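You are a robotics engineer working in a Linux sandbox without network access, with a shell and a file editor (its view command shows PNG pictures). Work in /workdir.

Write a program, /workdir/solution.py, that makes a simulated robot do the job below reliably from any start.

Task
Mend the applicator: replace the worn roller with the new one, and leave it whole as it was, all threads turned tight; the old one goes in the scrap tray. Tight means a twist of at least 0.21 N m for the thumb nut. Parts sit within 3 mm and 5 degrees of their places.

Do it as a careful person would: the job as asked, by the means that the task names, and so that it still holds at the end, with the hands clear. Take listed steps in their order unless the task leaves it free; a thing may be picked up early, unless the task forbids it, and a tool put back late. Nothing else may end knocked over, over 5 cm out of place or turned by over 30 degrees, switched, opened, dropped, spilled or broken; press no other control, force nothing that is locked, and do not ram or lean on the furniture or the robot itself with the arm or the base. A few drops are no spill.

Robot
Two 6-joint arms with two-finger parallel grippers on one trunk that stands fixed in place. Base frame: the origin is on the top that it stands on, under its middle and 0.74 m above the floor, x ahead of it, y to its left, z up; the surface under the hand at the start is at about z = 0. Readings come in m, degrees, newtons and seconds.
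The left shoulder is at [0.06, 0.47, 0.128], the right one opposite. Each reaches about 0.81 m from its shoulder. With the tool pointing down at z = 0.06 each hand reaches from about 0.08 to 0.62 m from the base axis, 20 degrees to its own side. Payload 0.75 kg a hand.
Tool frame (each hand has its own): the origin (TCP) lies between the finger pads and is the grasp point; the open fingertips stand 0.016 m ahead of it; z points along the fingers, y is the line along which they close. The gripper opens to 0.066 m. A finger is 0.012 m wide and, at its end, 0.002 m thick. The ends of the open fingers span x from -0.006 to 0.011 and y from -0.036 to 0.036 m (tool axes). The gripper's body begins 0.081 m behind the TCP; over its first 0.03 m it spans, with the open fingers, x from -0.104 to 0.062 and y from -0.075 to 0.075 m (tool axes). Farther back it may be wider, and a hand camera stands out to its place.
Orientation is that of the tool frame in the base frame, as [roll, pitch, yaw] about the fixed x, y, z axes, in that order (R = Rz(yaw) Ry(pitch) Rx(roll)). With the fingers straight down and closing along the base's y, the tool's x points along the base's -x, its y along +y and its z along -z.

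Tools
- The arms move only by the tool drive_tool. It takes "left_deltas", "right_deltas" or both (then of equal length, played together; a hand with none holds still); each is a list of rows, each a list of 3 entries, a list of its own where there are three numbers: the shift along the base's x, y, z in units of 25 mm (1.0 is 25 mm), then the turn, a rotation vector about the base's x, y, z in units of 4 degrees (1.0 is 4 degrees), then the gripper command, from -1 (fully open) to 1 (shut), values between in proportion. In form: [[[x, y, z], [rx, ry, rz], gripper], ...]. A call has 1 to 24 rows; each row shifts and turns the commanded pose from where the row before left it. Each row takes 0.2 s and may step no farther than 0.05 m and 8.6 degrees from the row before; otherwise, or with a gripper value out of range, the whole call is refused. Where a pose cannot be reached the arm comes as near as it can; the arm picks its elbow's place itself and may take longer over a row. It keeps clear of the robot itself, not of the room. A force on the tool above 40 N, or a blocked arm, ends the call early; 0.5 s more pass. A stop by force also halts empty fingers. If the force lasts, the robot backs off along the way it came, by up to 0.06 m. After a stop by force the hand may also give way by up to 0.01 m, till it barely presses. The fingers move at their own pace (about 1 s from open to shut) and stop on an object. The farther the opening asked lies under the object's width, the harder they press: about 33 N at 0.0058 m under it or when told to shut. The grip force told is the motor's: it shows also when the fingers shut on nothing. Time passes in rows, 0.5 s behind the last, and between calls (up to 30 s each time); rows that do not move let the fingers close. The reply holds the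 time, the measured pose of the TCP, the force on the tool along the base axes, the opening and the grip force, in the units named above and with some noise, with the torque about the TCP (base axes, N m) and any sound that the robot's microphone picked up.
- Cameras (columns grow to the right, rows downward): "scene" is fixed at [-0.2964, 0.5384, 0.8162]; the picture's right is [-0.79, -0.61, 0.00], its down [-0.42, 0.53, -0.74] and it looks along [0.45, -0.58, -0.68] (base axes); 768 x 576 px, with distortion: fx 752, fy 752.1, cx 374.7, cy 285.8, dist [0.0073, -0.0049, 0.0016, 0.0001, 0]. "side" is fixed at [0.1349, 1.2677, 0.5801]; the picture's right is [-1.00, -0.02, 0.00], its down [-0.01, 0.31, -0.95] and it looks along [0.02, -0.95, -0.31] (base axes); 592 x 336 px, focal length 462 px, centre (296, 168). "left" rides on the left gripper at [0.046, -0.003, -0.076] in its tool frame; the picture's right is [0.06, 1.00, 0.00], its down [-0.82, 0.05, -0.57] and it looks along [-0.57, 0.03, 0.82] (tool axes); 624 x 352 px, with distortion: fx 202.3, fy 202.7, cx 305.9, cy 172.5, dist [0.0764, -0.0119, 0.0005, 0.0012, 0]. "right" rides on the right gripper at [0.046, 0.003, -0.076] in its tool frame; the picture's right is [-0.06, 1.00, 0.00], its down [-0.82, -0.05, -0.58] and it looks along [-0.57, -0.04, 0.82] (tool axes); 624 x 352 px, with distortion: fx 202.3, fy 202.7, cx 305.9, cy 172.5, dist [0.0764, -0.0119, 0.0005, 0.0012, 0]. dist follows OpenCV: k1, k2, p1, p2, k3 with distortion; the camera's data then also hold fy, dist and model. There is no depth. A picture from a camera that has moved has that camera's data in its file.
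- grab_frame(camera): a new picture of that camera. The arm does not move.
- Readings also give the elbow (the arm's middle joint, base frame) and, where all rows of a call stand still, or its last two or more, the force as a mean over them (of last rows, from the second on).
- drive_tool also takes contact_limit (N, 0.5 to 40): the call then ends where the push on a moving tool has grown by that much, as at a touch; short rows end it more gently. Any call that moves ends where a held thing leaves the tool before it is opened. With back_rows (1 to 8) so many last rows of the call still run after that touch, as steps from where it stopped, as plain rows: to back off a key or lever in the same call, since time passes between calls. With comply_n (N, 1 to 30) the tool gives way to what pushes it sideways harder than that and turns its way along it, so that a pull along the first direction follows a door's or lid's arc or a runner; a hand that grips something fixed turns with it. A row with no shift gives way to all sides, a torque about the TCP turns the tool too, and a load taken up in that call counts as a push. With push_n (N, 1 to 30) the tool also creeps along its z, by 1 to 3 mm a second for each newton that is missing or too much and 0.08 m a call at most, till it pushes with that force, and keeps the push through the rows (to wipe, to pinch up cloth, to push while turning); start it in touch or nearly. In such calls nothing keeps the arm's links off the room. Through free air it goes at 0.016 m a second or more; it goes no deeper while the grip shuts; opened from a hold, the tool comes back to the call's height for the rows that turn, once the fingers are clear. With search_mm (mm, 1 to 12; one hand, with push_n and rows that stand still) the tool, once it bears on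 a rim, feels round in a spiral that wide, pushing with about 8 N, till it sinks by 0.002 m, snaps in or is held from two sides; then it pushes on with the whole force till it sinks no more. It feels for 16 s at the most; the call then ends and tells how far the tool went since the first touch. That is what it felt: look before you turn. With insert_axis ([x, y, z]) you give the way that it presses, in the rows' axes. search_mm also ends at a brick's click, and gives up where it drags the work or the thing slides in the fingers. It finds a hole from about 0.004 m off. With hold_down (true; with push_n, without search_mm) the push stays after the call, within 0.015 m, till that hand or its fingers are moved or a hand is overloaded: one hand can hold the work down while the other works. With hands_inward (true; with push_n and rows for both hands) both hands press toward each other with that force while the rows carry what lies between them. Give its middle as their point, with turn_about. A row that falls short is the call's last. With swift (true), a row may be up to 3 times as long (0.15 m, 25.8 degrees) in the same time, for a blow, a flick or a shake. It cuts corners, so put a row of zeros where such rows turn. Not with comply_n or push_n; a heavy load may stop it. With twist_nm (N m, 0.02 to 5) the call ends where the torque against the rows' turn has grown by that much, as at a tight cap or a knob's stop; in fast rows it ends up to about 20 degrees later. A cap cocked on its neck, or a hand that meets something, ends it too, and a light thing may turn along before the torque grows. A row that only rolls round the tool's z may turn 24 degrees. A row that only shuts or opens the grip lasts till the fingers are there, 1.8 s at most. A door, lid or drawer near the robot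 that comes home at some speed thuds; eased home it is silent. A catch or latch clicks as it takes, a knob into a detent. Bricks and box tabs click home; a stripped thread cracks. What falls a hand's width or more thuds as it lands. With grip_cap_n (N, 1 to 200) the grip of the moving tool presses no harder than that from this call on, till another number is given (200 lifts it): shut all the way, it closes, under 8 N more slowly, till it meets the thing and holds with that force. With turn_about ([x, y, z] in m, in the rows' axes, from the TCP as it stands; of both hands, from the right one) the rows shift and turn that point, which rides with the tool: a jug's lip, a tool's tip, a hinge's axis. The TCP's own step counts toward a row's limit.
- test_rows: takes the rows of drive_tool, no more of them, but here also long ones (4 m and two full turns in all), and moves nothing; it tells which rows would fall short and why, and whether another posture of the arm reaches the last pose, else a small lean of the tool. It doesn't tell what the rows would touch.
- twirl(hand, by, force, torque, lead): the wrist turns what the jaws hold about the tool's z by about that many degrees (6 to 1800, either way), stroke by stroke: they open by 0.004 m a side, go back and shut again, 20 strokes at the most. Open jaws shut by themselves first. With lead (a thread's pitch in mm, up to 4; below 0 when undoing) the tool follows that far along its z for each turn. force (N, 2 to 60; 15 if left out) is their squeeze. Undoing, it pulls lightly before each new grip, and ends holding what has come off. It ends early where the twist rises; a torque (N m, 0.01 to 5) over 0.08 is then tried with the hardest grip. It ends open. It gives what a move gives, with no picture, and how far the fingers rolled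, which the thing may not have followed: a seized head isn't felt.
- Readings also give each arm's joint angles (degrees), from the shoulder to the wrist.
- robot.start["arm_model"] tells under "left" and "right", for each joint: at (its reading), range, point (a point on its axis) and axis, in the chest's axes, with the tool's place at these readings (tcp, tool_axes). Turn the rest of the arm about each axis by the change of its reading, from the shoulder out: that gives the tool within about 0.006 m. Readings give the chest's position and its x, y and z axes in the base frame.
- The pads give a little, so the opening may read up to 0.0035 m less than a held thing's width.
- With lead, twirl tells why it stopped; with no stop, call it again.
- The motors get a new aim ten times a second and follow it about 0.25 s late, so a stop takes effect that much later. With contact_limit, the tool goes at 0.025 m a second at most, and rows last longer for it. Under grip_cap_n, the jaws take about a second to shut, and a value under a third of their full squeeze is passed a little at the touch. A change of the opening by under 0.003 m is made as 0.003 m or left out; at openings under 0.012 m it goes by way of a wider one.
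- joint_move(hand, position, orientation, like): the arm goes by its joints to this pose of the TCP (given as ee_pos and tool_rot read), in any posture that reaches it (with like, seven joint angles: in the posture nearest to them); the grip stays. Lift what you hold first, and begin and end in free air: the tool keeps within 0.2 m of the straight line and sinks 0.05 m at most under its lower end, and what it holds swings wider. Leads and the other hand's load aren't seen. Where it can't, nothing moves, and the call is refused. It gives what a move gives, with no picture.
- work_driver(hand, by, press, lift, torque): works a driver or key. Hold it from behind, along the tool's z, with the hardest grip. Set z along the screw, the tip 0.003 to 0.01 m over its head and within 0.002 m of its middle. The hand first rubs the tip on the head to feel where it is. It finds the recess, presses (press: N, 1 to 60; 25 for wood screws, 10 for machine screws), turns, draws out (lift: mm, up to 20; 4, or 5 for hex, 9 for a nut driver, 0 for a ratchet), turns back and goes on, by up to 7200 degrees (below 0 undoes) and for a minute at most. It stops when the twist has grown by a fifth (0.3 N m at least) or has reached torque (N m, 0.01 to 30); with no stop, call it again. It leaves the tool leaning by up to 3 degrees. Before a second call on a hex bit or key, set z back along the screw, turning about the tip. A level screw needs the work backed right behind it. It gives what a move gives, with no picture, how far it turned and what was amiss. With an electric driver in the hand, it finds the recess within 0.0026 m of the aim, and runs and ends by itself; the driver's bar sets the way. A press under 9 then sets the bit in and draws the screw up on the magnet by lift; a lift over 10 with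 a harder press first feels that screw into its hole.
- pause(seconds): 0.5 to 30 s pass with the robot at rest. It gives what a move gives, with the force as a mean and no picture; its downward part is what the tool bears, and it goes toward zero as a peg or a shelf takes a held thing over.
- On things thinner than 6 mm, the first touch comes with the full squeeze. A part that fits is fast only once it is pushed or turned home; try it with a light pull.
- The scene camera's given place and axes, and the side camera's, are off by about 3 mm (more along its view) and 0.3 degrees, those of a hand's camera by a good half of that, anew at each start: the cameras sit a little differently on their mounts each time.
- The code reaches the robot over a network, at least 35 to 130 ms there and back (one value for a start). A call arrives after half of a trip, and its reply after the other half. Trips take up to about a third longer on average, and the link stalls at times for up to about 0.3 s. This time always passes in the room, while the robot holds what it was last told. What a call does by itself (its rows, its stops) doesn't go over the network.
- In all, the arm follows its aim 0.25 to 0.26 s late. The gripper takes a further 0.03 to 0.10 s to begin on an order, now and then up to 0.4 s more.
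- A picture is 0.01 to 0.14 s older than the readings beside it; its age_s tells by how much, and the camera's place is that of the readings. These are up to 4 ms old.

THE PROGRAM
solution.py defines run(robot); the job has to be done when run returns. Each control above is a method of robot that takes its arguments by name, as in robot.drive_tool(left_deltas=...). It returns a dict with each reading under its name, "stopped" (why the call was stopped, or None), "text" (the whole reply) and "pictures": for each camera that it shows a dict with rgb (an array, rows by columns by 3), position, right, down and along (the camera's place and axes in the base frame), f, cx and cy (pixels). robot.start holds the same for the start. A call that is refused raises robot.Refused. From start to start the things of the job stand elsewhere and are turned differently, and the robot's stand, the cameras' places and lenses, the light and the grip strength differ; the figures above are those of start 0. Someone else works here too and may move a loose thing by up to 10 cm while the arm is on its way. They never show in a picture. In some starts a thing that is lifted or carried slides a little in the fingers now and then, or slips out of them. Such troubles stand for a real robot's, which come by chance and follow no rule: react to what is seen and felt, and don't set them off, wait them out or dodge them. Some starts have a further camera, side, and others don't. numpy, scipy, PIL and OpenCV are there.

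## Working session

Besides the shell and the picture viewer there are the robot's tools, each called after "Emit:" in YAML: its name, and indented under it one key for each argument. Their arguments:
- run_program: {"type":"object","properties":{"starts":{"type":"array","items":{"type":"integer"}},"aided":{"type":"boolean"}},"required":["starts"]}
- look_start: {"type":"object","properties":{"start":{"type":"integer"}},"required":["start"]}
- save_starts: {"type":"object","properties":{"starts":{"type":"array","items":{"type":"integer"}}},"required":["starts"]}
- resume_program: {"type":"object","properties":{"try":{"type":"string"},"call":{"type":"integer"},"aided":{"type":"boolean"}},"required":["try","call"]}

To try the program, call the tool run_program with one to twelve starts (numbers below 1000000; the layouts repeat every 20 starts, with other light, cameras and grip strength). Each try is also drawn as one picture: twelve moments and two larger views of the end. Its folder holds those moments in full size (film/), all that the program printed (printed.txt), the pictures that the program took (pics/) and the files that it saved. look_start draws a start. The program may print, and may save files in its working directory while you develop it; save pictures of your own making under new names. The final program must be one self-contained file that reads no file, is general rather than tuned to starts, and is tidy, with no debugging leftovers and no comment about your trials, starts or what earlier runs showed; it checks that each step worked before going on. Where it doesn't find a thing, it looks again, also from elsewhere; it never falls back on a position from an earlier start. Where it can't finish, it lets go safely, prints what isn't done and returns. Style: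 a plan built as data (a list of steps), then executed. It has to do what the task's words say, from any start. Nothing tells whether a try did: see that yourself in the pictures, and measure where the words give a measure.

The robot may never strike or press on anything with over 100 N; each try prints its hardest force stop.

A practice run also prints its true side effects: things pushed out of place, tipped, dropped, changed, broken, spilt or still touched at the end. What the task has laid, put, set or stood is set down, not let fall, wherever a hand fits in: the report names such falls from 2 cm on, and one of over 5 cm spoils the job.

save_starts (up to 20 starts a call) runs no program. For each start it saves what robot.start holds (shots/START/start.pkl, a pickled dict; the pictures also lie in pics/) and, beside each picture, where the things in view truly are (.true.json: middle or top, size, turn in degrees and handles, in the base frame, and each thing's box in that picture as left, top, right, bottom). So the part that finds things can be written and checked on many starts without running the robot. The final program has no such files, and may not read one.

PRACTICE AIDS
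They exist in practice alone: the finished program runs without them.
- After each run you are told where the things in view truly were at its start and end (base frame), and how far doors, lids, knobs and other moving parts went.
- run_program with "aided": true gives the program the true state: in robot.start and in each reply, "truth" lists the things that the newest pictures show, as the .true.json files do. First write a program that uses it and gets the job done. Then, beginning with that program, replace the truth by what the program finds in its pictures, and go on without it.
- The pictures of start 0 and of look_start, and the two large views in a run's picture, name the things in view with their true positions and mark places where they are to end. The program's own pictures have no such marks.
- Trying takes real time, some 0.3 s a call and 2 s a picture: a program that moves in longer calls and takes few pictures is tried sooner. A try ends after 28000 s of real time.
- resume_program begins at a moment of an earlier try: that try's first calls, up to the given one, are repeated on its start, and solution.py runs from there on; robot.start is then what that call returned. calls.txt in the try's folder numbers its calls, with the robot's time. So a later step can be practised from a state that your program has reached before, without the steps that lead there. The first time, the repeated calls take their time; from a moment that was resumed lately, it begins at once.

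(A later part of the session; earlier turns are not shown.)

```bash
cd /workdir && cat src/a_head.py src/d_hand.py
```

```text
"""Replace the worn roller of a tape applicator.

The arms' own readings are off by millimetres and degrees, so every hand
position that matters is measured in the hand camera, by fitting solid models
of the applicator and its parts to the picture.  All lengths are in metres.
"""
from contextlib import suppress
from dataclasses import dataclass, field
from functools import cached_property
from itertools import islice, product

import cv2
import numpy as np
from scipy.optimize import least_squares
from scipy.spatial.transform import Rotation


# ---------------------------------------------------------------- one arm

ROW_SHIFT, ROW_TURN, MOST_ROWS = 0.025, 4.0, 24
STILL = np.zeros(6)
SEATED, LOOSE, HELD, LOST = "on the applicator", "loose", "held", "lost"


class Trouble(Exception):
    """A step did not go as it should."""


class Chain:
    """The arm's joints, from the model that the robot gives."""

    # Beyond these angles the arm is too straight, too folded or too twisted to be steered well.
    EASY_RANGE = np.array([(-180, 180), (-180, 180), (28, 155), (-75, 75), (20, 180), (-180, 180)])

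    def __init__(self, start, side):
        model = start["arm_model"][side]
        chest = pose(start["chest position"], np.array(start["chest axes"]).T)
        self.joints = [n for n, axis in enumerate(model["axis"]) if any(axis)]
        axes = unit(np.array(model["axis"])[self.joints] @ chest[:3, :3].T)
        self.signs = np.r_[np.sign(axes[0, 2]), 1, 1, 1, 1, -np.sign(axes[5, 2])]     # so that both arms count alike
        self.rest = np.array(model["at"])[self.joints] * self.signs
        limits = np.sort(np.array(model["range"])[self.joints] * self.signs[:, None]) + (5, -5)
        self.lowest, self.highest = np.clip(limits.T, *self.EASY_RANGE.T)
        self.points, self.axes = carry(chest, model["point"])[self.joints], axes * self.signs[:, None]
        self.tool = chest @ pose(model["tcp"], Rotation.from_matrix(np.array(model["tool_axes"]).T).as_matrix())
        self.shoulder = self.points[0, :2]
        self.length = np.linalg.norm(np.diff(self.points[[1, 2, 4]], axis=0), axis=1).sum()

    def place(self, angles):
        """The tool's pose, and its step for one degree of each joint."""
        motion, points, axes = np.eye(4), [], []
        for point, axis, rotation in zip(self.points, self.axes, turn(self.axes * (angles - self.rest)[:, None])):
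            points.append(carry(motion, point))
            axes.append(motion[:3, :3] @ axis)
            motion = motion @ pose(point - rotation @ point, rotation)
        tool = motion @ self.tool
        return tool, np.c_[np.radians(np.cross(axes, tool[:3, 3] - points)), axes].T

    def bearing(self, tool):
        return np.degrees(np.arctan2(*(tool[:2, 3] - self.shoulder)[::-1]))

    def solve(self, goal):
        """The joint angles for a pose, with the elbow up."""
        swing = wrap(self.bearing(goal) - self.bearing(self.tool))
        angles = np.array([self.rest[0] + swing, 0.0, 90.0, 0.0, 90.0, self.rest[5] + swing])
        angles[5] -= yaw_of(goal) - yaw_of(self.tool)
        for _ in range(30):
            tool, slopes = self.place(angles)
            slopes, miss = slopes / MM_DEGREES[:, None], gap(goal, tool) / MM_DEGREES
            change = np.linalg.solve(slopes.T @ slopes + 0.01 * np.eye(6), slopes.T @ miss)
            angles = angles + change / max(1.0, np.abs(change).max() / 20)
            if np.abs(change).max() < 0.01:
                break
        return wrap(angles)

    def span(self, goal):
        """How far from the shoulder the wrist is in this pose."""
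        return np.linalg.norm(carry(goal @ inverse(self.tool), self.points[4]) - self.points[1])

    def allows(self, goal):
        angles = self.solve(goal)
        return ((angles > self.lowest) & (angles < self.highest)).all() and apart(goal, self.place(angles)[0]) < 0.001


class ErrorMap:
    """Learns from pictures how far the tool truly lies from its reading (Gaussian process regression)."""

    JOINT_OFFSET = np.array([2.0, 1.0, 1.0, 2.5, 2.5, 2.5])
    JOINT_DRIFT = np.array([0.15, 0.25, 0.25, 0.3, 0.3, 0.3])
    JOINT_PLAY = np.array([0.05, 0.05, 0.05, 0.15, 0.15, 0.15])
    POSTURE_RANGE = np.array([40.0, 35.0, 45.0, 40.0, 40.0, 200.0])

    def __init__(self, chain):
        self.chain = chain
        self.places, self.errors = [], np.zeros(0)
        self.relations = self.weights = np.zeros((0, 0))

    def describe(self, angles):
        tool, slopes = self.chain.place(angles)
        return angles, slopes, tool[:3, :3], len(self.places)

    def relation(self, first, second):
        likeness_of_postures = np.exp(-0.5 * (((first[0] - second[0]) / self.POSTURE_RANGE) ** 2).sum())
        joints = self.JOINT_OFFSET ** 2 + self.JOINT_DRIFT ** 2 * likeness_of_postures
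        joints = joints + self.JOINT_PLAY ** 2 * np.exp(-abs(first[3] - second[3]) / 4)
        result = first[1] * joints @ second[1].T
        result[:3, :3] += 0.007 ** 2 * np.eye(3) + 0.001 ** 2 * first[2] @ second[2].T
        result[3:, 3:] += 0.3 ** 2 * np.eye(3) + 0.3 ** 2 * first[2] @ second[2].T
        return result

    def relations_to(self, here):
        return np.hstack([np.zeros((6, 0))] + [self.relation(here, place) for place in self.places])

    def add(self, angles, error, doubt):
        here = self.describe(angles)
        border = self.relations_to(here)
        self.relations = np.block([[self.relations, border.T], [border, self.relation(here, here) + doubt]])
        self.places.append(here)
        self.errors = np.r_[self.errors, error]
        self.weights = np.linalg.inv(self.relations)

    def at(self, angles):
        """The expected step from reading to true pose, and its spread."""
        here = self.describe(angles)
        relations = self.relations_to(here)
        shares = relations @ self.weights
        return shares @ self.errors, np.sqrt(np.abs(np.diag(self.relation(here, here) - shares @ relations.T)))


class Hand:
    """One arm with its gripper and camera.  Poses are true ones unless they are called readings."""

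    def __init__(self, robot, side):
        self.robot, self.side = robot, side
        self.chain = Chain(robot.start, side)
        self.errors = ErrorMap(self.chain)
        self.load = self.held = None        # the part that it holds, and that part's pose in the tool frame
        self.load_seen = self.astray = False
        self.dead_ends = []
        self.aim = self.home = fingers_down((*(self.chain.shoulder * (1, 0.77) + (0.19, 0)), 0.25), 0)
        self.note(robot.start)
        self.command, self.opening = self.reading, FULL_OPENING
        picture = robot.start["pictures"][side]
        self.lens, self.mount = Lens(picture), inverse(self.reading) @ stated_pose(picture)
        self.mount_found = self.find_mount(picture)

    def note(self, reply):
        def value(name):
            return np.array(reply[f"{self.side}_{name}"], float)

        self.reading = pose(value("ee_pos"), Rotation.from_euler("xyz", value("tool_rot"), degrees=True).as_matrix())
        self.angles, self.width = value("joint angles")[self.chain.joints] * self.chain.signs, float(value("width"))
        self.force, self.twist = value("force"), value("wrist_torque")[2]
        self.stopped, self.out_of_reach = reply.get("stopped"), "out of reach" in reply.get("text", "")
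        self.update_tool()

    def update_tool(self):
        self.tool = shifted(self.reading, self.errors.at(self.angles)[0])
        if self.load:
            self.load.pose = self.tool @ self.held

    def reading_for(self, goal):
        reading = goal
        for _ in range(2):
            reading = shifted(goal, -self.errors.at(self.chain.solve(reading))[0])
        return reading

    def angles_for(self, goal):
        return self.chain.solve(self.reading_for(goal))

    def reaches(self, goal):
        return self.chain.span(goal) < self.chain.length and self.chain.allows(self.reading_for(goal))

    def can_work_at(self, goal):
        """Whether the hand can come down to a pose, with the arm clear of its own base and of the trunk."""
        shoulder = self.chain.shoulder
        run = goal[:2, 3] - shoulder
        past_trunk = shoulder + run * np.clip(-shoulder @ run / (run @ run), 0, 1)
        misses = [gap(goal, end) for end in self.dead_ends]
        tried = any(np.hypot(*miss[:2]) < 0.04 and np.linalg.norm(miss[3:]) < 20 for miss in misses)
        return (np.linalg.norm(run) > 0.11 and np.linalg.norm(past_trunk) > 0.055 and not tried
                and self.reaches(goal) and self.reaches(raised(goal, 0.05)))

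    def eased(self, goal):
        """The goal, leaning outward as far as it takes to reach it."""
        axis = np.cross(unit(np.r_[goal[:2, 3] - self.chain.shoulder, 0]), UP)
        leaning = (shifted(goal, np.r_[0, 0, 0, lean * axis]) for lean in range(0, 36, 5))
        return next(filter(self.reaches, leaning), goal)

    def points(self):
        """Points on the gripper and its load, in the tool frame."""
        load = carry(self.held, self.load.kind.skin[0][::7]) if self.load else np.zeros((0, 3))
        return np.vstack([gripper_points(self.width if self.load else self.opening), load])

    def lifted(self, tool, level):
        """A pose, raised if need be till the gripper and its load are above a level."""
        return raised(tool, max(0.0, level - carry(tool, self.points())[:, 2].min()))

    def wound(self, goal, angle):
        """The goal spun so that the last joint stands at the angle."""
        return spun(goal, self.angles_for(goal)[5] - angle)

    # -- moving

    def rows(self, steps):
        grip = 1 - 2 * self.opening / FULL_OPENING
        return {f"{self.side}_deltas": [[(step[:3] / ROW_SHIFT).tolist(), (step[3:] / ROW_TURN).tolist(), grip] for step in steps]}

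    def drive(self, steps, **options):
        """Play steps of the commanded pose, one row each.  Without options, any stop is trouble."""
        for first in range(0, len(steps), MOST_ROWS):
            batch = steps[first:first + MOST_ROWS]
            self.note(self.robot.drive_tool(**self.rows(batch), **options))
            for step in batch:
                self.command = shifted(self.command, step)
            if self.stopped or self.out_of_reach or "push_n" in options:
                self.command = self.reading
            if self.load and not self.grips(self.load):
                part, self.load = self.load, None
                part.state, part.fell = LOST, True
                raise Trouble(f"the {part.name} slipped out of the fingers")
            if self.stopped and not options:
                self.dead_ends += [self.aim] * int(is_leaning(self.aim))
                raise Trouble(f"the {self.side} hand was {self.stopped}")
            if self.out_of_reach:
                self.astray = True
                self.back_out("can't reach its goal")

    def back_out(self, why):
        """Give up the move, and note its aim so that the next try takes another."""
        self.dead_ends.append(self.aim)
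        raise Trouble(f"the {self.side} hand {why}")

    def legs(self, goals):
        """The steps of the commanded pose from one of the poses to the next."""
        readings = [self.command] + [self.reading_for(goal) for goal in goals]
        return [gap(after, before) for before, after in zip(readings, readings[1:])]

    def can_follow(self, goals):
        """Ask the robot whether the arm can go through the poses."""
        return "fall short" not in self.robot.test_rows(**self.rows(self.legs(goals)[:MOST_ROWS]))["text"]

    def follow(self, goals, pace=0.03):
        """Go through the poses on straight lines, in rows no longer than pace."""
        steps, self.aim = [], goals[-1]
        for leg in self.legs(goals):
            count = int(np.ceil(max(np.linalg.norm(leg[:3]) / pace, np.linalg.norm(leg[3:]) / 8.4, 1e-9)))
            steps += [leg / count] * count
        self.drive(steps)
        if (np.abs(gap(self.command, self.reading) / MM_DEGREES) > (20, 20, 40, 7, 7, 7)).any():
            self.astray = True
            self.back_out("fell short")

    def swing(self, goal):
        """Go to a pose through free air by the joints, which also makes the commanded pose known."""
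        reading = self.reading_for(goal)
        angles = np.zeros(7)
        angles[self.chain.joints] = self.chain.solve(reading) * self.chain.signs
        self.note(self.robot.joint_move(
            hand=self.side, position=reading[:3, 3].tolist(), like=angles.tolist(),
            orientation=Rotation.from_matrix(reading[:3, :3]).as_euler("xyz", degrees=True).tolist()))
        self.command, self.astray = reading, False

    def miss(self, goal):
        """The step to the goal, for the foot of what the hand holds or else for its tool point."""
        point = self.held if self.load else np.eye(4)
        return gap(goal @ point, self.tool @ point)

    def settle(self, goal):
        """Go to a pose in free air, unless the hand is about there."""
        if np.linalg.norm(self.miss(goal) / MM_DEGREES / (3, 3, 9, 1.5, 1.5, 2)) > 1:
            self.follow([goal], pace=0.02)

    def creep(self, goal, stride=0.007, limit=10.0):
        """Go up or down to a pose in short steps that also make up for drift.  False if the way is blocked."""
        line, idle = UP if self.load else rising(goal), None
        line = line * np.sign(self.miss(goal)[:3] @ line)
        for _ in range(int(self.miss(goal)[:3] @ line / stride) + 7):
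            step, before = self.miss(goal), self.tool[:3, 3]
            left = step[:3] @ line
            if left < 0.001:
                return True
            advance = min(stride, 0.8 * left + 0.0003)
            self.drive([np.r_[0.8 * (step[:3] - left * line) + advance * line, step[3:] * (0.3, 0.3, 0.5)]])
            idle = np.clip(self.force, -8.0, 8.0) if idle is None else idle
            if (idle - self.force) @ line > limit and (self.tool[:3, 3] - before) @ line < 0.6 * advance:
                return False
        return False

    def align(self, goal, slack, lever=0.0):
        """Trim the place on its level, and the yaw by its effect at the lever's end."""
        for _ in range(6):
            step = self.miss(goal)
            aside, swung = np.hypot(*step[:2]), abs(np.radians(step[5])) * lever
            if max(aside, swung) < slack and step[2] < 0.002:
                break
            step[:2] *= 0.8 * (aside > slack / 2)
            step[2] *= step[2] > 0.0015
            step[3:] *= (0.0, 0.0, 0.7 * (swung > slack))
            self.drive([step])

    def set_opening(self, opening):
        self.opening = opening
        self.drive([STILL])

    def take(self, part):
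        """Count the part between the shut fingers as held; the pads centre and square it."""
        held = inverse(self.tool) @ part.pose
        nearest = np.arange(3) == np.abs(held[1, :3]).argmax()
        across = unit(held[1, :3] * ((1, 1, 0) if part.kind.round and not nearest[2] else nearest))
        held = pose(axes=turn(np.degrees(np.cross(held[:3, :3] @ across, (0, 1, 0))))) @ held
        held[1, 3] -= carry(held, part.kind.middle)[1]
        self.load, self.held, self.load_seen, part.state = part, held, True, HELD
        self.update_tool()

    def let_go(self, state):
        part, self.load = self.load, None
        part.state, part.fell = state, state == LOST
        self.set_opening(part.kind.opening(self.held))

    def grips(self, part):
        return -0.007 < self.width - part.kind.width(inverse(self.tool) @ part.pose) < 0.004

    def holds_squarely(self):
        """Whether its load lies in the fingers as it must to be fitted."""
        kind = self.load.kind
        offset = abs(carry(self.held, kind.middle)[0])
        return self.load_seen and 180 - tilt_of(self.held) <= kind.most_lean and offset < kind.most_offset

    def roll(self, angle, rise=0.0, pace=23.9, **options):
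        """Turn about the tool's own axis, anticlockwise from above."""
        count = int(np.ceil(abs(angle) / pace))
        self.drive([np.r_[0, 0, rise, -angle * self.command[:3, 2]] / count] * count, **options)

    # -- seeing

    def finger(self, side, shares):
        """Points on one finger's outline in the tool frame; side n of the outline has shares n to n + 1."""
        corners = np.vstack([FINGER, FINGER[:1]])
        points = np.stack([np.interp(shares, np.arange(len(corners)), column) for column in corners.T], -1)
        return (points + (0, self.width / 2, 0)) * (1, side, 1)

    def find_mount(self, picture):
        """Correct the camera's place on the gripper by the outline of the fingers, if that shows well."""
        view = View(picture, stated_pose(picture))
        shares = np.r_[np.linspace(1.25, 1.95, 16), np.linspace(2.15, 2.85, 8), np.linspace(3.03, 3.47, 18)]
        points = np.vstack([self.finger(side, shares) for side in (-1, 1)])
        ahead = np.vstack([self.finger(side, shares + 0.001 * side) for side in (-1, 1)])
        tints = [np.full(len(points), TINT_NUMBER[tint]) for tint in ("table", "dark")]
        start, offset = self.mount, np.zeros(3)

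        def pixels(spots, offset):
            return self.lens.project(carry(inverse(pose(offset * 1e-3) @ start), spots))

        for reach, slack in ((10, 3.0), (6, 1.0), (3, 0.4), (2, 0.3)):
            normals = unit(pixels(ahead, offset) - pixels(points, offset))[:, ::-1] * [1, -1]
            found, score = view.edges(pixels(points, offset), normals, *tints, reach)
            weight = np.sqrt(score) * (score > 0.08)
            offset = least_squares(
                lambda trial: np.r_[((pixels(points, trial) - found) * normals).sum(1) * weight, 0.1 * trial],
                offset, loss="cauchy", f_scale=slack).x
        good = (weight > 0) & (np.abs(((pixels(points, offset) - found) * normals).sum(1)) < 0.8)
        if min(good[np.tile(shares.astype(int), 2) == side].mean() for side in (1, 2, 3)) < 0.45:
            return False
        self.mount, self.errors = pose(offset * 1e-3) @ start, ErrorMap(self.chain)
        self.update_tool()
        return True

    def view(self):
        picture = self.robot.grab_frame(camera=self.side)["pictures"][self.side]
        self.mount_found = self.mount_found or self.find_mount(picture)
        hidden = np.zeros(picture["rgb"].shape[:2], np.uint8)
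        for side in (-1, 1):
            outline = carry(inverse(self.mount), self.finger(side, np.arange(0, len(FINGER), 0.125)))
            cv2.fillPoly(hidden, [np.rint(self.lens.project(outline)).astype(np.int32)], 1)
        hidden = cv2.dilate(hidden, np.ones((5, 5), np.uint8))
        return View(picture, self.tool @ self.mount, hidden, self.errors.at(self.angles)[1][3:].max())

    def sight(self, view, fixed, others):
        """Find the hand's true pose from bodies whose place is known.  False if the picture doesn't tell."""
        spread = 1.5 * self.errors.at(self.angles)[1] + MM_DEGREES * (1.5, 1.5, 1.5, 0.5, 0.5, 0.5)
        fit = view.fit(fixed, others, pose(self.tool[:3, 3]), spread, by_camera=True)
        sure = fit.edges >= 60 and fit.share >= 0.6
        if sure:
            self.errors.add(self.angles, gap(view.camera @ inverse(self.mount), self.reading), fit.doubt)
            self.update_tool()
        view.camera, view.unsteady = self.tool @ self.mount, self.errors.at(self.angles)[1][3:].max()
        return sure

    def see_load(self, view, others):
        """Find how the load lies in the fingers now, if the picture tells."""
        for doubt in (1.0, 3.0):
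            trial = Body(self.load.solids, self.load.pose)
            spread = MM_DEGREES * (3 * doubt, 0.4, 3 * doubt, 0.5, 5 * doubt, 0.0 if self.load.kind.round else 1.0)
            fit = view.fit([trial], others, self.tool, spread)
            self.load_seen = fit.share * view.agreement(trial, others) > GOOD_MATCH
            if self.load_seen:
                self.held = inverse(self.tool) @ trial.pose
                return self.update_tool()
```

```bash
cd /workdir && cat src/f_moves.py
```

```text
# ---------------------------------------------------------------- looking, fetching and setting down

SAFE_LEVEL = 0.13       # fingertips and loads travel above this height
LOOK_LEVEL = 0.19       # height of the tool point for a picture from above
TRUNK_BERTH = 0.18      # how far from the trunk the tool goes round it
SPINS = np.array([upright((0, 0, 0), yaw) for yaw in range(0, 360, 15)])
NEARBY = sorted(0.025 * np.mgrid[-8:9, -8:9].reshape(2, -1).T, key=np.linalg.norm)
LOOKOUTS = np.array([(0.23, y, 0.0) for y in np.arange(-0.6, 0.6, 0.13)] + [(0.0, -0.2, 0.0), (0.0, 0.2, 0.0)])


class Mover:
    """Both hands at the bench: they find parts and take them from place to place."""

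    def __init__(self, robot):
        self.robot = robot
        self.hands = [Hand(robot, side) for side in ("right", "left")]
        self.bench = Bench([hand.chain.shoulder for hand in self.hands])

    def holder(self, part):
        return next((hand for hand in self.hands if hand.load is part), None)

    def nearer_hand(self, point):
        return min(self.hands, key=lambda hand: np.linalg.norm(hand.chain.shoulder - point[:2]))

    # -- travelling

    def crossing(self, hand, start, end):
        """Poses from start to end that keep the last joint in its range, and the tool off the trunk."""
        joints = hand.angles_for(hand.eased(end)) - hand.angles_for(hand.eased(start))
        spin = joints[0] - joints[5]
        spin += wrap(yaw_of(end) - yaw_of(start) - spin)
        rest = gap(end, spun(start, spin))
        shares = np.linspace(0, 1, 2 + int(max(apart(start, end) / 0.06, abs(spin) / 33)))
        way = [shifted(spun(start, share * spin), share * rest) for share in shares]
        room = [self.bench.robot_bodies[0].distance(carry(tool, hand.points())).min() for tool in way]
        if min(room) < min(0.025, room[0], room[-1]) - 0.002:
            outward = [np.maximum(TRUNK_BERTH / np.hypot(*tool[:2, 3]) - 1, 0) * tool[:3, 3] * (1, 1, 0) for tool in way]
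            way = [start] + [pose(shift) @ tool for shift, tool in zip(outward, way)] + [end]
        return way

    def route(self, hand, goal):
        """Poses that lead to a goal over the top of everything; a leaning tool points down while it crosses."""
        step, ends = gap(goal, hand.tool), (hand.tool, goal)
        if np.hypot(*step[:2]) < 0.02 and np.linalg.norm(step[3:]) < 15:
            return [hand.eased(goal)]
        level = [fingers_down(tool[:3, 3], yaw_of(tool)) if is_leaning(tool) else tool for tool in ends]
        way = self.crossing(hand, *(hand.lifted(tool, SAFE_LEVEL) for tool in level))
        way = [hand.tool] * int(is_leaning(hand.tool)) + way + [goal] * int(is_leaning(goal))
        return [hand.eased(hand.lifted(tool, SAFE_LEVEL)) for tool in way] + [hand.eased(goal)]

    def make_way(self, hand):
        for other in self.hands:
            if other is not hand:
                self.go_home(other)

    def way_is_open(self, hand, goal):
        """Whether a hand can get to a pose; the robot is asked if that is leaning, or close to its own body."""
        if not is_leaning(goal) and clearance(self.bench.robot_bodies, goal[:3, 3] * (1, 1, 0) + 0.12 * UP) > 0.125:
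            return True
        self.make_way(hand)
        is_open = hand.can_follow(self.route(hand, backed(goal, 0.05)) + [goal])
        hand.dead_ends += [goal] * (not is_open)
        return is_open

    def travel(self, hand, goal):
        """Go to a pose, with the other hand out of the way."""
        if goal is not hand.home:
            self.make_way(hand)
        hand.follow(self.route(hand, goal))

    def go_home(self, hand):
        if apart(hand.tool, hand.home) > 0.03:
            self.travel(hand, hand.home)

    # -- looking

    def look(self, hand):
        """Take a picture, and learn from it where the hand truly is and how its load lies."""
        view = hand.view()
        if self.bench.frame:
            landmarks = self.bench.landmarks()
            hand.sight(view, landmarks, self.bench.bodies(*landmarks))
        if hand.load:
            hand.see_load(view, self.bench.bodies(hand.load))
        self.bench.map_table(view)
        return view

    def look_over(self, point, yaw):
        """A picture from high over a point, or as near to there as is safe; it is widest along the yaw's y axis."""
        hand = self.nearer_hand(point)
        if not hand.load:
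            hand.opening = FULL_OPENING
        points = hand.points()
        for offset, half_turn in product(NEARBY, (0, 180)):
            tool = fingers_down((*(np.minimum(point[:2], (FRONT, 1.0)) + offset), LOOK_LEVEL), yaw + half_turn)
            if (abs(wrap(yaw + half_turn - hand.chain.bearing(tool))) < 130 and tool[0, 3] <= FRONT
                    and clearance(self.bench.robot_bodies, carry(tool, points)).min() > 0.04
                    and hand.can_work_at(tool) and self.way_is_open(hand, tool)):
                self.travel(hand, tool)
                break
        return self.look(hand)

    def overview(self):
        for hand in self.hands:
            self.go_home(hand)
        picture = self.robot.grab_frame(camera="scene")["pictures"]["scene"]
        view = View(picture, stated_pose(picture))
        self.bench.map_table(view)
        return view

    def tour(self, part=None):
        """Pictures of the bench: from over where a part was last known, from the scene camera, then from lookouts."""
        known = part is not None and part.pose is not None
        near = part.middle() if known else LOOKOUTS.mean(0)
        for yaw in [yaw_of(part.pose), yaw_of(part.pose) + 90] if known else []:
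            yield self.look_over(near, yaw)
        yield self.overview()
        for point in LOOKOUTS[np.linalg.norm(LOOKOUTS - near, axis=1).argsort()]:
            yield self.look_over(point, 90 - 45 * getattr(part, "searches", 0))

    def study(self, part):
        """Look from above at a part that has been sighted; True once two pictures in a row agree on its place."""
        for swing in (25, -25, 25):
            sighted = part.middle()
            if not self.bench.hunt(self.look_over(sighted, yaw_of(part.pose) + swing), part):
                break
            if np.linalg.norm(part.middle() - sighted) < 0.025:
                return True
        part.state = LOST
        return False

    def locate(self, part):
        """Find a lost part, and check on the loose ones that it may have knocked."""
        if not any(self.bench.hunt(view, part) and self.study(part) for view in self.tour(part)):
            part.searches += 1
            raise Trouble(f"the {part.name} is nowhere to be seen")
        part.searches = 0
        for other in self.bench.neighbours(part, 0.03):
            view = self.look_over(other.middle(), yaw_of(other.pose))
            if not self.bench.confirm(view, other):
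                self.bench.hunt(view, other)

    def verify(self, view, part):
        """Check that a part is still where it was, and correct its pose."""
        if not self.bench.confirm(view, part):
            part.state = LOST
            raise Trouble(f"the {part.name} is not where it was")

    # -- choosing grips and places

    def tool_for(self, hand, part, place, held, opening=None, now=False):
        """The roomiest pose of the tool that has the part at a place, or None; with now, the hand is about to go there."""
        level = upright((0, 0, 0), np.degrees(np.arctan2(place[2, 1], place[2, 0])))
        tools = (place @ level @ SPINS if part.kind.round else place[None]) @ inverse(held)
        tools = [tool for tool in tools[tools[:, 2, 2] < -0.6] if hand.chain.span(tool) < hand.chain.length]
        if not tools:
            return None
        outline = gripper_points(part.kind.opening(held) if opening is None else opening)
        points = np.array([carry(tool, outline) for tool in tools])
        above_table = (points[..., 2] > 0.06 * (FINGER_REACH - outline[:, 2]) - 0.001).all(1)   # the tips may touch it
        unknown = (sample(self.bench.elbow_room, cell_of(points)) < CELL) | (points[..., 0] > FRONT + points[..., 2] / 3)
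        blind = (unknown & (points[..., 2] < 0.15) & (outline[:, 2] < -0.08)).any(1) & [is_leaning(tool) for tool in tools]
        room = clearance(self.bench.bodies(part), points).min(1) * (above_table & ~blind)
        berth = np.minimum(clearance(self.bench.robot_bodies, points).min(1), 0.05)
        wrist = np.abs([wrap(yaw_of(tool) - hand.chain.bearing(tool)) for tool in tools])
        askew = np.abs([tool[2, 1] for tool in tools])
        for n in np.argsort(0.3 * unknown.mean(1) + 5e-5 * wrist + 0.03 * askew - 0.3 * berth - np.minimum(room, 0.02)):
            if room[n] > 0.002 and hand.can_work_at(tools[n]) and (not now or self.way_is_open(hand, tools[n])):
                return tools[n]
        return None

    def tool_to_put(self, hand, place, now=False):
        """The tool's pose with the load just over a place, or None."""
        return self.tool_for(hand, hand.load, raised(place, 0.003), hand.held, now=now)

    def grip_for(self, part, origin, place, use, now=False):
        """A hand, hold and tool pose of this use or better for a part at its origin; plain ones also reach the place."""
        holds = [hold for hold in part.kind.holds if hold.use <= use]
        for hold, guise, hand in product(holds, part.guises(origin), self.hands):
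            if use > PLAIN or self.tool_for(hand, part, place, hold.pose) is not None:
                tool = self.tool_for(hand, part, guise, hold.pose, hold.opening, now)
                if tool is not None:
                    return hand, hold, tool
        return None

    def best_grip(self, part, place):
        return next(filter(None, (self.grip_for(part, part.pose, place, use, now=True) for use in USES)), None)

    def stopover(self, hand, place):
        """Where the hand can let its load go, and where that then rests, so that it gets on best toward the place."""
        part = hand.load
        near = hand.home if part.kind is NUT else place if part.kind is PLATE else (part.pose + place) / 2
        spots = list(islice(self.bench.free_places(part, near[:3, 3]), 120))
        for use, spot in product((PLAIN, RIGHTING, SHIFTING), spots):
            for release, rest in part.settings(spot):
                if ((use > PLAIN or tilt_of(rest) < 1) and self.tool_to_put(hand, release) is not None
                        and self.grip_for(part, rest, place, use) and self.tool_to_put(hand, release, now=True) is not None):
                    return release, rest
        return None

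    # -- picking up and setting down

    def reach_for(self, part, hand, hold, tool):
        """Bring the fingers to a part by eye."""
        part.pose, grasp = tool @ hold.pose, inverse(hold.pose)
        hand.opening = hold.opening
        for _ in range(3):
            tool = part.pose @ grasp
            hover = self.headroom(part, hand, tool)
            self.travel(hand, backed(tool, hover))
            self.verify(self.look(hand), part)
            if apart(tool, part.pose @ grasp) < 0.008:
                break
        hand.follow([backed(part.pose @ grasp, hover - 0.012)])
        if not hand.creep(part.pose @ grasp, stride=0.012) and hand.miss(part.pose @ grasp)[2] < -0.003:
            hand.back_out(f"met something on its way to the {part.name}")
        if hold.use < DRAGGING:
            view = self.look(hand)
            if hold.use == PLAIN:
                self.verify(view, part)
            else:
                self.bench.confirm(view, part, least=FAIR_MATCH)
            if apart(hand.tool, part.pose @ grasp) > 0.015:
                raise Trouble(f"the {part.name} does not lie between the fingers")
            hand.align(part.pose @ grasp, 0.0018, lever=0.06)
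            if hand.miss(part.pose @ grasp)[2] < 0:
                hand.creep(part.pose @ grasp)

    def headroom(self, part, hand, tool):
        """How far the empty hand backs off from a part for its fingertips to be well above it."""
        near = part.points()[np.linalg.norm(part.points() - tool[:3, 3], axis=1) < 0.08]
        return near[:, 2].max(initial=0.0) - carry(tool, hand.points())[:, 2].min() + 0.025

    def drag(self, hand, part):
        """With the fingertips on a flat part, slide it away from what hems it in."""
        def room(shift):
            return sum(clearance(self.bench.bodies(part), part.points()[::5] + share * shift).min() for share in (0.2, 1))

        shift = max(0.03 * SPINS[:, :3, 0], key=room)
        part.state, part.pose = LOST, pose(shift) @ part.pose
        hand.drive([STILL] * 5, push_n=5)
        hand.drive([np.r_[shift, 0, 0, 0] / 8] * 8, push_n=5)
        hand.follow([raised(hand.tool, 0.03)], pace=0.015)

    def make_room(self, part):
        """Take a loose neighbour away from a part that the fingers can't get at.  False if there is none to take."""
        for other in self.bench.neighbours(part, 0.03):
            if other.kind is not TRAY and self.grip_for(other, other.pose, other.seat, SHIFTING):
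                self.park(self.pick_up(other, other.seat), other.seat)
                return True
        return False

    def pick_up(self, part, place):
        """Take a part, if possible so that it can go straight to the place."""
        grip = self.best_grip(part, place)
        if (grip is None or grip[1].use == DRAGGING) and self.make_room(part):
            raise Trouble(f"the {part.name} was hemmed in")
        if grip is None:
            part.state = LOST
            raise Trouble(f"no hand could get at the {part.name}")
        hand, hold, _ = grip
        self.reach_for(part, *grip)
        if hold.use == DRAGGING:
            self.drag(hand, part)
            raise Trouble(f"the {part.name} was hemmed in")
        hand.set_opening(SHUT)
        if not hand.grips(part):
            part.state = LOST
            hand.back_out(f"missed the {part.name}")
        lift = 0.008 + entry_height(part) * part.is_on_pin()
        hand.take(part)
        if not hand.creep(raised(hand.tool, lift), stride=0.01, limit=25.0):
            raise Trouble(f"the {part.name} is stuck")
        return hand

    def hover_over(self, hand, place, height):
        """Carry the load to a height over a place and look; the view, and the load's pose when it is there."""
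        tool = self.tool_to_put(hand, place, now=True)
        if tool is None:
            raise Trouble(f"there is no room to put the {hand.load.name} down")
        place = raised(tool, -0.003) @ hand.held
        self.travel(hand, raised(tool, height - 0.003))
        return self.look(hand), place

    def set_down(self, hand, place, rest):
        """Lower the load till it is felt to bear on the place below it, and let it come to its rest."""
        part, tool = hand.load, place @ inverse(hand.held)
        hand.follow([raised(tool, 0.055), raised(tool, 0.025)], pace=0.02)
        if hand.creep(raised(tool, 0.005), stride=0.01):
            hand.creep(raised(tool, -0.02), stride=0.003, limit=6.0)
        if hand.load_seen and part.pose[2, 3] - place[2, 3] > 0.012:
            hand.back_out(f"met something under the {part.name}")
        hand.drive([np.r_[0, 0, 0.002, 0, 0, 0]])
        self.release(hand, LOOSE, pose(gap(part.pose, place)[:3] * (1, 1, 0)) @ rest)

    def release(self, hand, state, place):
        part = hand.load
        hand.let_go(state)
        part.pose = place
        hand.follow([hand.eased(backed(hand.tool, self.headroom(part, hand, hand.tool)))], pace=0.02)
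        self.verify(self.look(hand), part)

    def park(self, hand, place):
        """Set the load down on the table, within reach of a hand that can take it on to the place."""
        part, tour = hand.load, self.tour()
        for _ in range(6):
            stopover = self.stopover(hand, place)
            if stopover is None:
                next(tour)
                continue
            view, spot = self.hover_over(hand, stopover[0], 0.075)
            if self.bench.is_bare(view, part.kind, stopover[1]):
                return self.set_down(hand, spot, stopover[1])
        raise Trouble(f"there is no free place for the {part.name}")

    def bring(self, part, place):
        """Get a part into a hand that can fit it at the place, by way of the table if need be."""
        for _ in range(5):
            hand = self.holder(part) or self.pick_up(part, place)
            if hand.holds_squarely() and self.tool_to_put(hand, place) is not None:
                return hand
            self.park(hand, place)
        raise Trouble(f"the {part.name} can't be brought to its place")

    def recover(self):
        """After trouble: let go of what is stuck or wrongly gripped, and lift the hands clear."""
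        for hand in self.hands:
            if not hand.load and hand.opening == SHUT:
                hand.set_opening(min(hand.width + 0.016, FULL_OPENING))
            astray = hand.astray
            with suppress(Trouble):
                low = hand.tool[2, 3] < 0.16
                if low and not hand.creep(hand.eased(backed(hand.tool, 0.03)), stride=0.012, limit=25.0):
                    if hand.load and hand.load.is_on_pin():
                        hand.let_go(SEATED if hand.load.kind is NUT else LOST)
                if astray:
                    hand.follow([hand.eased(hand.lifted(hand.tool, SAFE_LEVEL + 0.06))])
            if astray and carry(hand.tool, hand.points())[:, 2].min() > SAFE_LEVEL:
                with suppress(self.robot.Refused):
                    hand.swing(hand.home)
```

```bash
cd /workdir && cat src/g_job.py
```

```text
# ---------------------------------------------------------------- the job

WRIST_END = 165.0       # the last joint turns from here to the opposite angle in one stroke
NUT_HOLD, STROKE_OPENING = NUT.holds[0], 0.045
SEATED_TWIST, TIGHT_TWIST = 0.12, 0.42      # N m; the latter leaves a margin for the wrist's friction
AIM_OFFSETS = [(0, 0), (0, 0), (1, 0), (-1, 0), (0, 1), (0, -1)]    # mm, for one attempt after another
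TRIES, MOST_SEARCHES = 16, 4


class Job(Mover):
    """The steps of the repair.  Each can be begun again after trouble."""

    def survey(self):
        for hand in self.hands:
            hand.swing(hand.home)
        if not any(self.bench.frame or self.bench.find_applicator(view) for view in self.tour()):
            raise Trouble("the applicator is nowhere to be seen")
        for view in [self.overview()] + [self.look(hand) for hand in self.hands]:
            for part in self.bench.parts.values():
                if part.state == LOST:
                    self.bench.hunt(view, part)

    def lay_aside(self, part):
        if part.state == SEATED and part.kind is NUT:
            self.unscrew(part)
        if not part.stands_on_table():
            self.park(self.holder(part) or self.pick_up(part, part.seat), part.seat)

    def inspect_rollers(self, worn):
        hand = self.nearer_hand(worn.middle())
        self.travel(hand, fingers_down(worn.seat[:3, 3] + 0.13 * UP, yaw_of(worn.seat) + 90))
        view = self.look(hand)
        self.bench.tell_rollers_apart(view)
        self.verify(view, worn)

    def scrap(self, part, tray):
        place = upright(tray.pose[:3, 3] + TRAY_FLOOR * UP)
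        if part.state == LOOSE and lies_in(part, tray) and not (part.fell and self.best_grip(part, place)):
            return
        hand = self.bring(part, place)
        view, place = self.hover_over(hand, place, 0.075)
        self.verify(view, tray)
        place[:3, 3] = tray.pose[:3, 3] + TRAY_FLOOR * UP
        hand.settle(raised(place @ inverse(hand.held), 0.075))
        self.set_down(hand, place, place)
        if not lies_in(part, tray):
            raise Trouble(f"the {part.name} is not in the tray")

    # -- fitting parts onto pins and studs

    def line_up(self, hand, place, offset):
        """Bring the load just over its pin or stud, by eye; the tool's pose with the load at the place."""
        part = hand.load
        place = pose(np.r_[offset, 0] * 1e-3) @ place
        height, lever = entry_height(part) + 0.003, 0.0 if part.kind.round else STUD_Y
        for tried in range(5):
            if not hand.holds_squarely():
                raise Trouble(f"the {part.name} has shifted in the fingers")
            goal = raised(place @ inverse(hand.held), height)
            miss = hand.miss(goal)
            if np.hypot(*miss[3:5]) > 1.5 or np.hypot(*miss[:2]) > 0.003:
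                hand.creep(raised(hand.tool, max(miss[2] + 0.005, 0.0)))
                hand.follow([raised(goal, 0.015)])
            elif tried and max(np.hypot(*miss[:2]), abs(np.radians(miss[5])) * lever) < 0.0007:
                break
            if abs(hand.miss(goal)[2]) > 0.0025:
                hand.creep(goal)
            else:
                hand.align(goal, 0.0005, lever)
            self.look(hand)
        return place @ inverse(hand.held)

    def slide_on(self, part):
        """Slide a roller or the plate down its pins to its seat."""
        if part.state != SEATED:
            hand = self.bring(part, part.seat)
            place = self.hover_over(hand, part.seat, entry_height(part) + 0.02)[1]
            for offset in AIM_OFFSETS:
                hand.creep(raised(self.line_up(hand, place, offset), -0.001), stride=0.005 if part.kind is PLATE else 0.008)
                if part.pose[2, 3] - place[2, 3] < 0.0025:
                    self.release(hand, SEATED, place)
                    break
            else:
                raise Trouble(f"the {part.name} does not go on")
        if not part.is_on_seat():
            part.state = LOOSE
            raise Trouble(f"the {part.name} is not on its seat")

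    # -- the thumb nuts

    def over_nut(self, hand, nut, wrist):
        """The tool's pose on a nut that is on its stud, with the last joint at an angle."""
        return hand.wound(fingers_down((*nut.seat[:2, 3], nut.pose[2, 3] + NUT_HOLD.pose[2, 3]), yaw_of(hand.tool)), wrist)

    def reach_nut(self, hand, nut, wrist):
        hand.opening = NUT_HOLD.opening
        self.travel(hand, raised(self.over_nut(hand, nut, wrist), 0.035))
        self.look(hand)
        hand.follow([raised(self.over_nut(hand, nut, wrist), 0.022)])
        self.verify(self.look(hand), nut)
        if not hand.creep(self.over_nut(hand, nut, wrist)):
            raise Trouble(f"the fingers met something on their way to the {nut.name}")
        self.look(hand)

    def grip_nut(self, hand, nut, wrist):
        """Wind the open hand back to an angle of the last joint, and shut it on the nut."""
        if abs(hand.angles[5] - wrist) > 10:
            hand.set_opening(STROKE_OPENING)
            lean = hand.miss(self.over_nut(hand, nut, hand.angles[5])) * (0, 0, 0, 1, 1, 0)
            if np.linalg.norm(lean) > 1.5:
                hand.drive([0.8 * lean])
            hand.roll(hand.angles[5] - wrist, rise=hand.miss(self.over_nut(hand, nut, hand.angles[5]))[2])
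        hand.align(self.over_nut(hand, nut, hand.angles[5]), 0.0015)
        hand.set_opening(SHUT)
        if not hand.grips(nut):
            raise Trouble(f"the fingers missed the {nut.name}")

    def turn_nut(self, hand, nut, angle, **options):
        """Turn the gripped nut, anticlockwise from above, and follow its thread."""
        before, lead = hand.angles[5], THREAD_PITCH / 360
        height = hand.miss(self.over_nut(hand, nut, before))[2]
        hand.roll(angle, rise=lead * angle + np.clip(height, -0.0015, 0.0015), **options)
        lift = np.clip(nut.pose[2, 3] + lead * (before - hand.angles[5]), NUT_SEAT, STUD_TOP) - nut.pose[2, 3]
        nut.pose = raised(nut.pose, lift)

    def comes_off(self, hand):
        """Pull lightly at the gripped nut; if its thread holds, give way again."""
        height, force, pulled = hand.tool[2, 3], hand.force[2], 0.0
        for step in (0.006, 0.004, 0.004, 0.004):
            hand.drive([np.r_[0, 0, step, 0, 0, 0], STILL])
            pulled += step
            if hand.tool[2, 3] - height > 0.005:
                return True
            if force - hand.force[2] > 18:
                break
        hand.drive([np.r_[0, 0, -pulled, 0, 0, 0]])
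        return False

    def unscrew(self, nut):
        hand = self.nearer_hand(nut.middle())
        self.reach_nut(hand, nut, WRIST_END)
        for _ in range(14):
            self.grip_nut(hand, nut, WRIST_END)
            self.turn_nut(hand, nut, 2 * WRIST_END)
            held = inverse(hand.tool) @ pose(np.r_[hand.tool[:2, 3], nut.pose[2, 3]], nut.pose[:3, :3])
            if STUD_TOP - nut.pose[2, 3] < 0.003 and self.comes_off(hand):
                nut.pose = hand.tool @ held
                hand.take(nut)
                return
        raise Trouble(f"the {nut.name} does not come off")

    def start_nut(self, nut):
        """Set a nut on its stud and turn it till its thread holds."""
        hand = self.bring(nut, nut.seat)
        tool = hand.wound(nut.seat @ inverse(hand.held), -WRIST_END)
        place = tool @ hand.held
        self.travel(hand, raised(tool, entry_height(nut) + 0.02))
        self.look(hand)
        for offset in AIM_OFFSETS:
            hand.creep(raised(self.line_up(hand, place, offset), entry_height(nut)))
            hand.drive([STILL] * 6, push_n=4)
            hand.roll(-2 * WRIST_END, push_n=4)
            if not self.comes_off(hand):
                hand.load, nut.state = None, SEATED
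                nut.pose = raised(nut.seat, entry_height(nut) - THREAD_PITCH)
                return
            hand.roll(hand.angles[5] + WRIST_END, rise=0.004)
        raise Trouble(f"the thread of the {nut.name} does not take")

    def nip_up(self, hand, nut):
        """Turn a nut that meets resistance in small steps; True once it is tight."""
        start, twists = hand.tool, [0.0]
        while hand.angles[5] < WRIST_END and apart(hand.tool, start) < 0.002 and len(twists) < 26:
            hand.roll(-3.0)
            twists.append(hand.twist)
            if min(twists[-2:]) > TIGHT_TWIST - 0.04 and twists[-1] > TIGHT_TWIST:
                return True
        return False

    def screw_on(self, nut):
        if nut.state != SEATED:
            self.start_nut(nut)
        hand = self.nearer_hand(nut.middle())
        if apart(hand.tool, self.over_nut(hand, nut, 0.0)) > 0.008:
            self.reach_nut(hand, nut, -WRIST_END)
        for _ in range(14):
            self.grip_nut(hand, nut, -WRIST_END)
            near_seat = nut.pose[2, 3] - NUT_SEAT < 0.003
            self.turn_nut(hand, nut, -2 * WRIST_END, pace=15.0 if near_seat else 23.9, twist_nm=SEATED_TWIST)
            if hand.stopped and self.nip_up(hand, nut):
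                break
        else:
            raise Trouble(f"the {nut.name} does not get tight")
        hand.roll(4.0)
        hand.set_opening(NUT_HOLD.opening)
        hand.follow([raised(hand.tool, 0.03)], pace=0.015)
        self.verify(self.look(hand), nut)
        if apart(nut.pose, nut.seat) > 0.002:
            raise Trouble(f"the {nut.name} is stiff before it reaches the plate")

    def finish(self, worn, tray):
        view = self.overview()
        for part in (tray, worn):
            if not self.bench.confirm(view, part):
                self.verify(self.look_over(part.middle(), 0), part)
        self.scrap(worn, tray)
        for hand in self.hands:
            self.go_home(hand)

    # -- running the plan

    def attempt(self, step):
        """Do a step, beginning again after trouble.  False if it can't be done."""
        parts = [self.bench.parts[name] for name in step.parts]
        for tried in range(TRIES):
            if tried % (TRIES // 2) == 0:
                for hand in self.hands:
                    hand.dead_ends = []
            try:
                if tried:
                    self.recover()
                for hand in self.hands:
                    if hand.load and hand.load not in parts:
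                        self.park(hand, hand.load.seat)
                for part in parts + list(self.bench.parts.values()):
                    if part.state == LOST and (part in parts or not part.searches):
                        self.locate(part)
                step.action(self, *parts)
                return True
            except (Trouble, self.robot.Refused) as trouble:
                print(f"Trouble in the step to {step.what}: {trouble}")
            if any(part.searches >= MOST_SEARCHES for part in parts):
                break
        return False

    def withdraw(self):
        """Put down what the hands hold, on a free place or else on what lies below, and take them away."""
        for hand in sorted(self.hands, key=lambda hand: hand.load is None):
            with suppress(Trouble, self.robot.Refused):
                self.recover()
                if hand.load:
                    self.park(hand, hand.load.seat)
            with suppress(Trouble, self.robot.Refused):
                if hand.load:
                    hand.creep(raised(hand.tool, -hand.load.pose[2, 3]), stride=0.005)
                    hand.let_go(LOST)
                self.go_home(hand)


def lies_in(part, tray):
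    return bool((np.abs(carry(inverse(tray.pose), part.middle())) < (0.045, 0.05, 0.04)).all())


@dataclass
class Step:
    what: str
    action: callable
    parts: tuple = ()


PLAN = [
    Step("find the applicator", Job.survey),
    Step("unscrew the first thumb nut and lay it aside", Job.lay_aside, ("first nut",)),
    Step("unscrew the second thumb nut and lay it aside", Job.lay_aside, ("second nut",)),
    Step("lift the side plate off and lay it aside", Job.lay_aside, ("side plate",)),
    Step("make sure which roller is the worn one", Job.inspect_rollers, ("worn roller",)),
    Step("put the worn roller in the scrap tray", Job.scrap, ("worn roller", "scrap tray")),
    Step("slide the new roller onto the free pin", Job.slide_on, ("new roller",)),
    Step("put the side plate back", Job.slide_on, ("side plate",)),
    Step("screw the first thumb nut on tight", Job.screw_on, ("first nut",)),
    Step("screw the second thumb nut on tight", Job.screw_on, ("second nut",)),
    Step("take the hands clear and check the result", Job.finish, ("worn roller", "scrap tray")),
]


def run(robot):
    job = Job(robot)
    for number, step in enumerate(PLAN):
        if not job.attempt(step):
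            job.withdraw()
            print("Not done: " + "; ".join(left.what for left in PLAN[number:]) + ".")
            return
    print("The applicator is mended, and the worn roller is in the scrap tray.")
```

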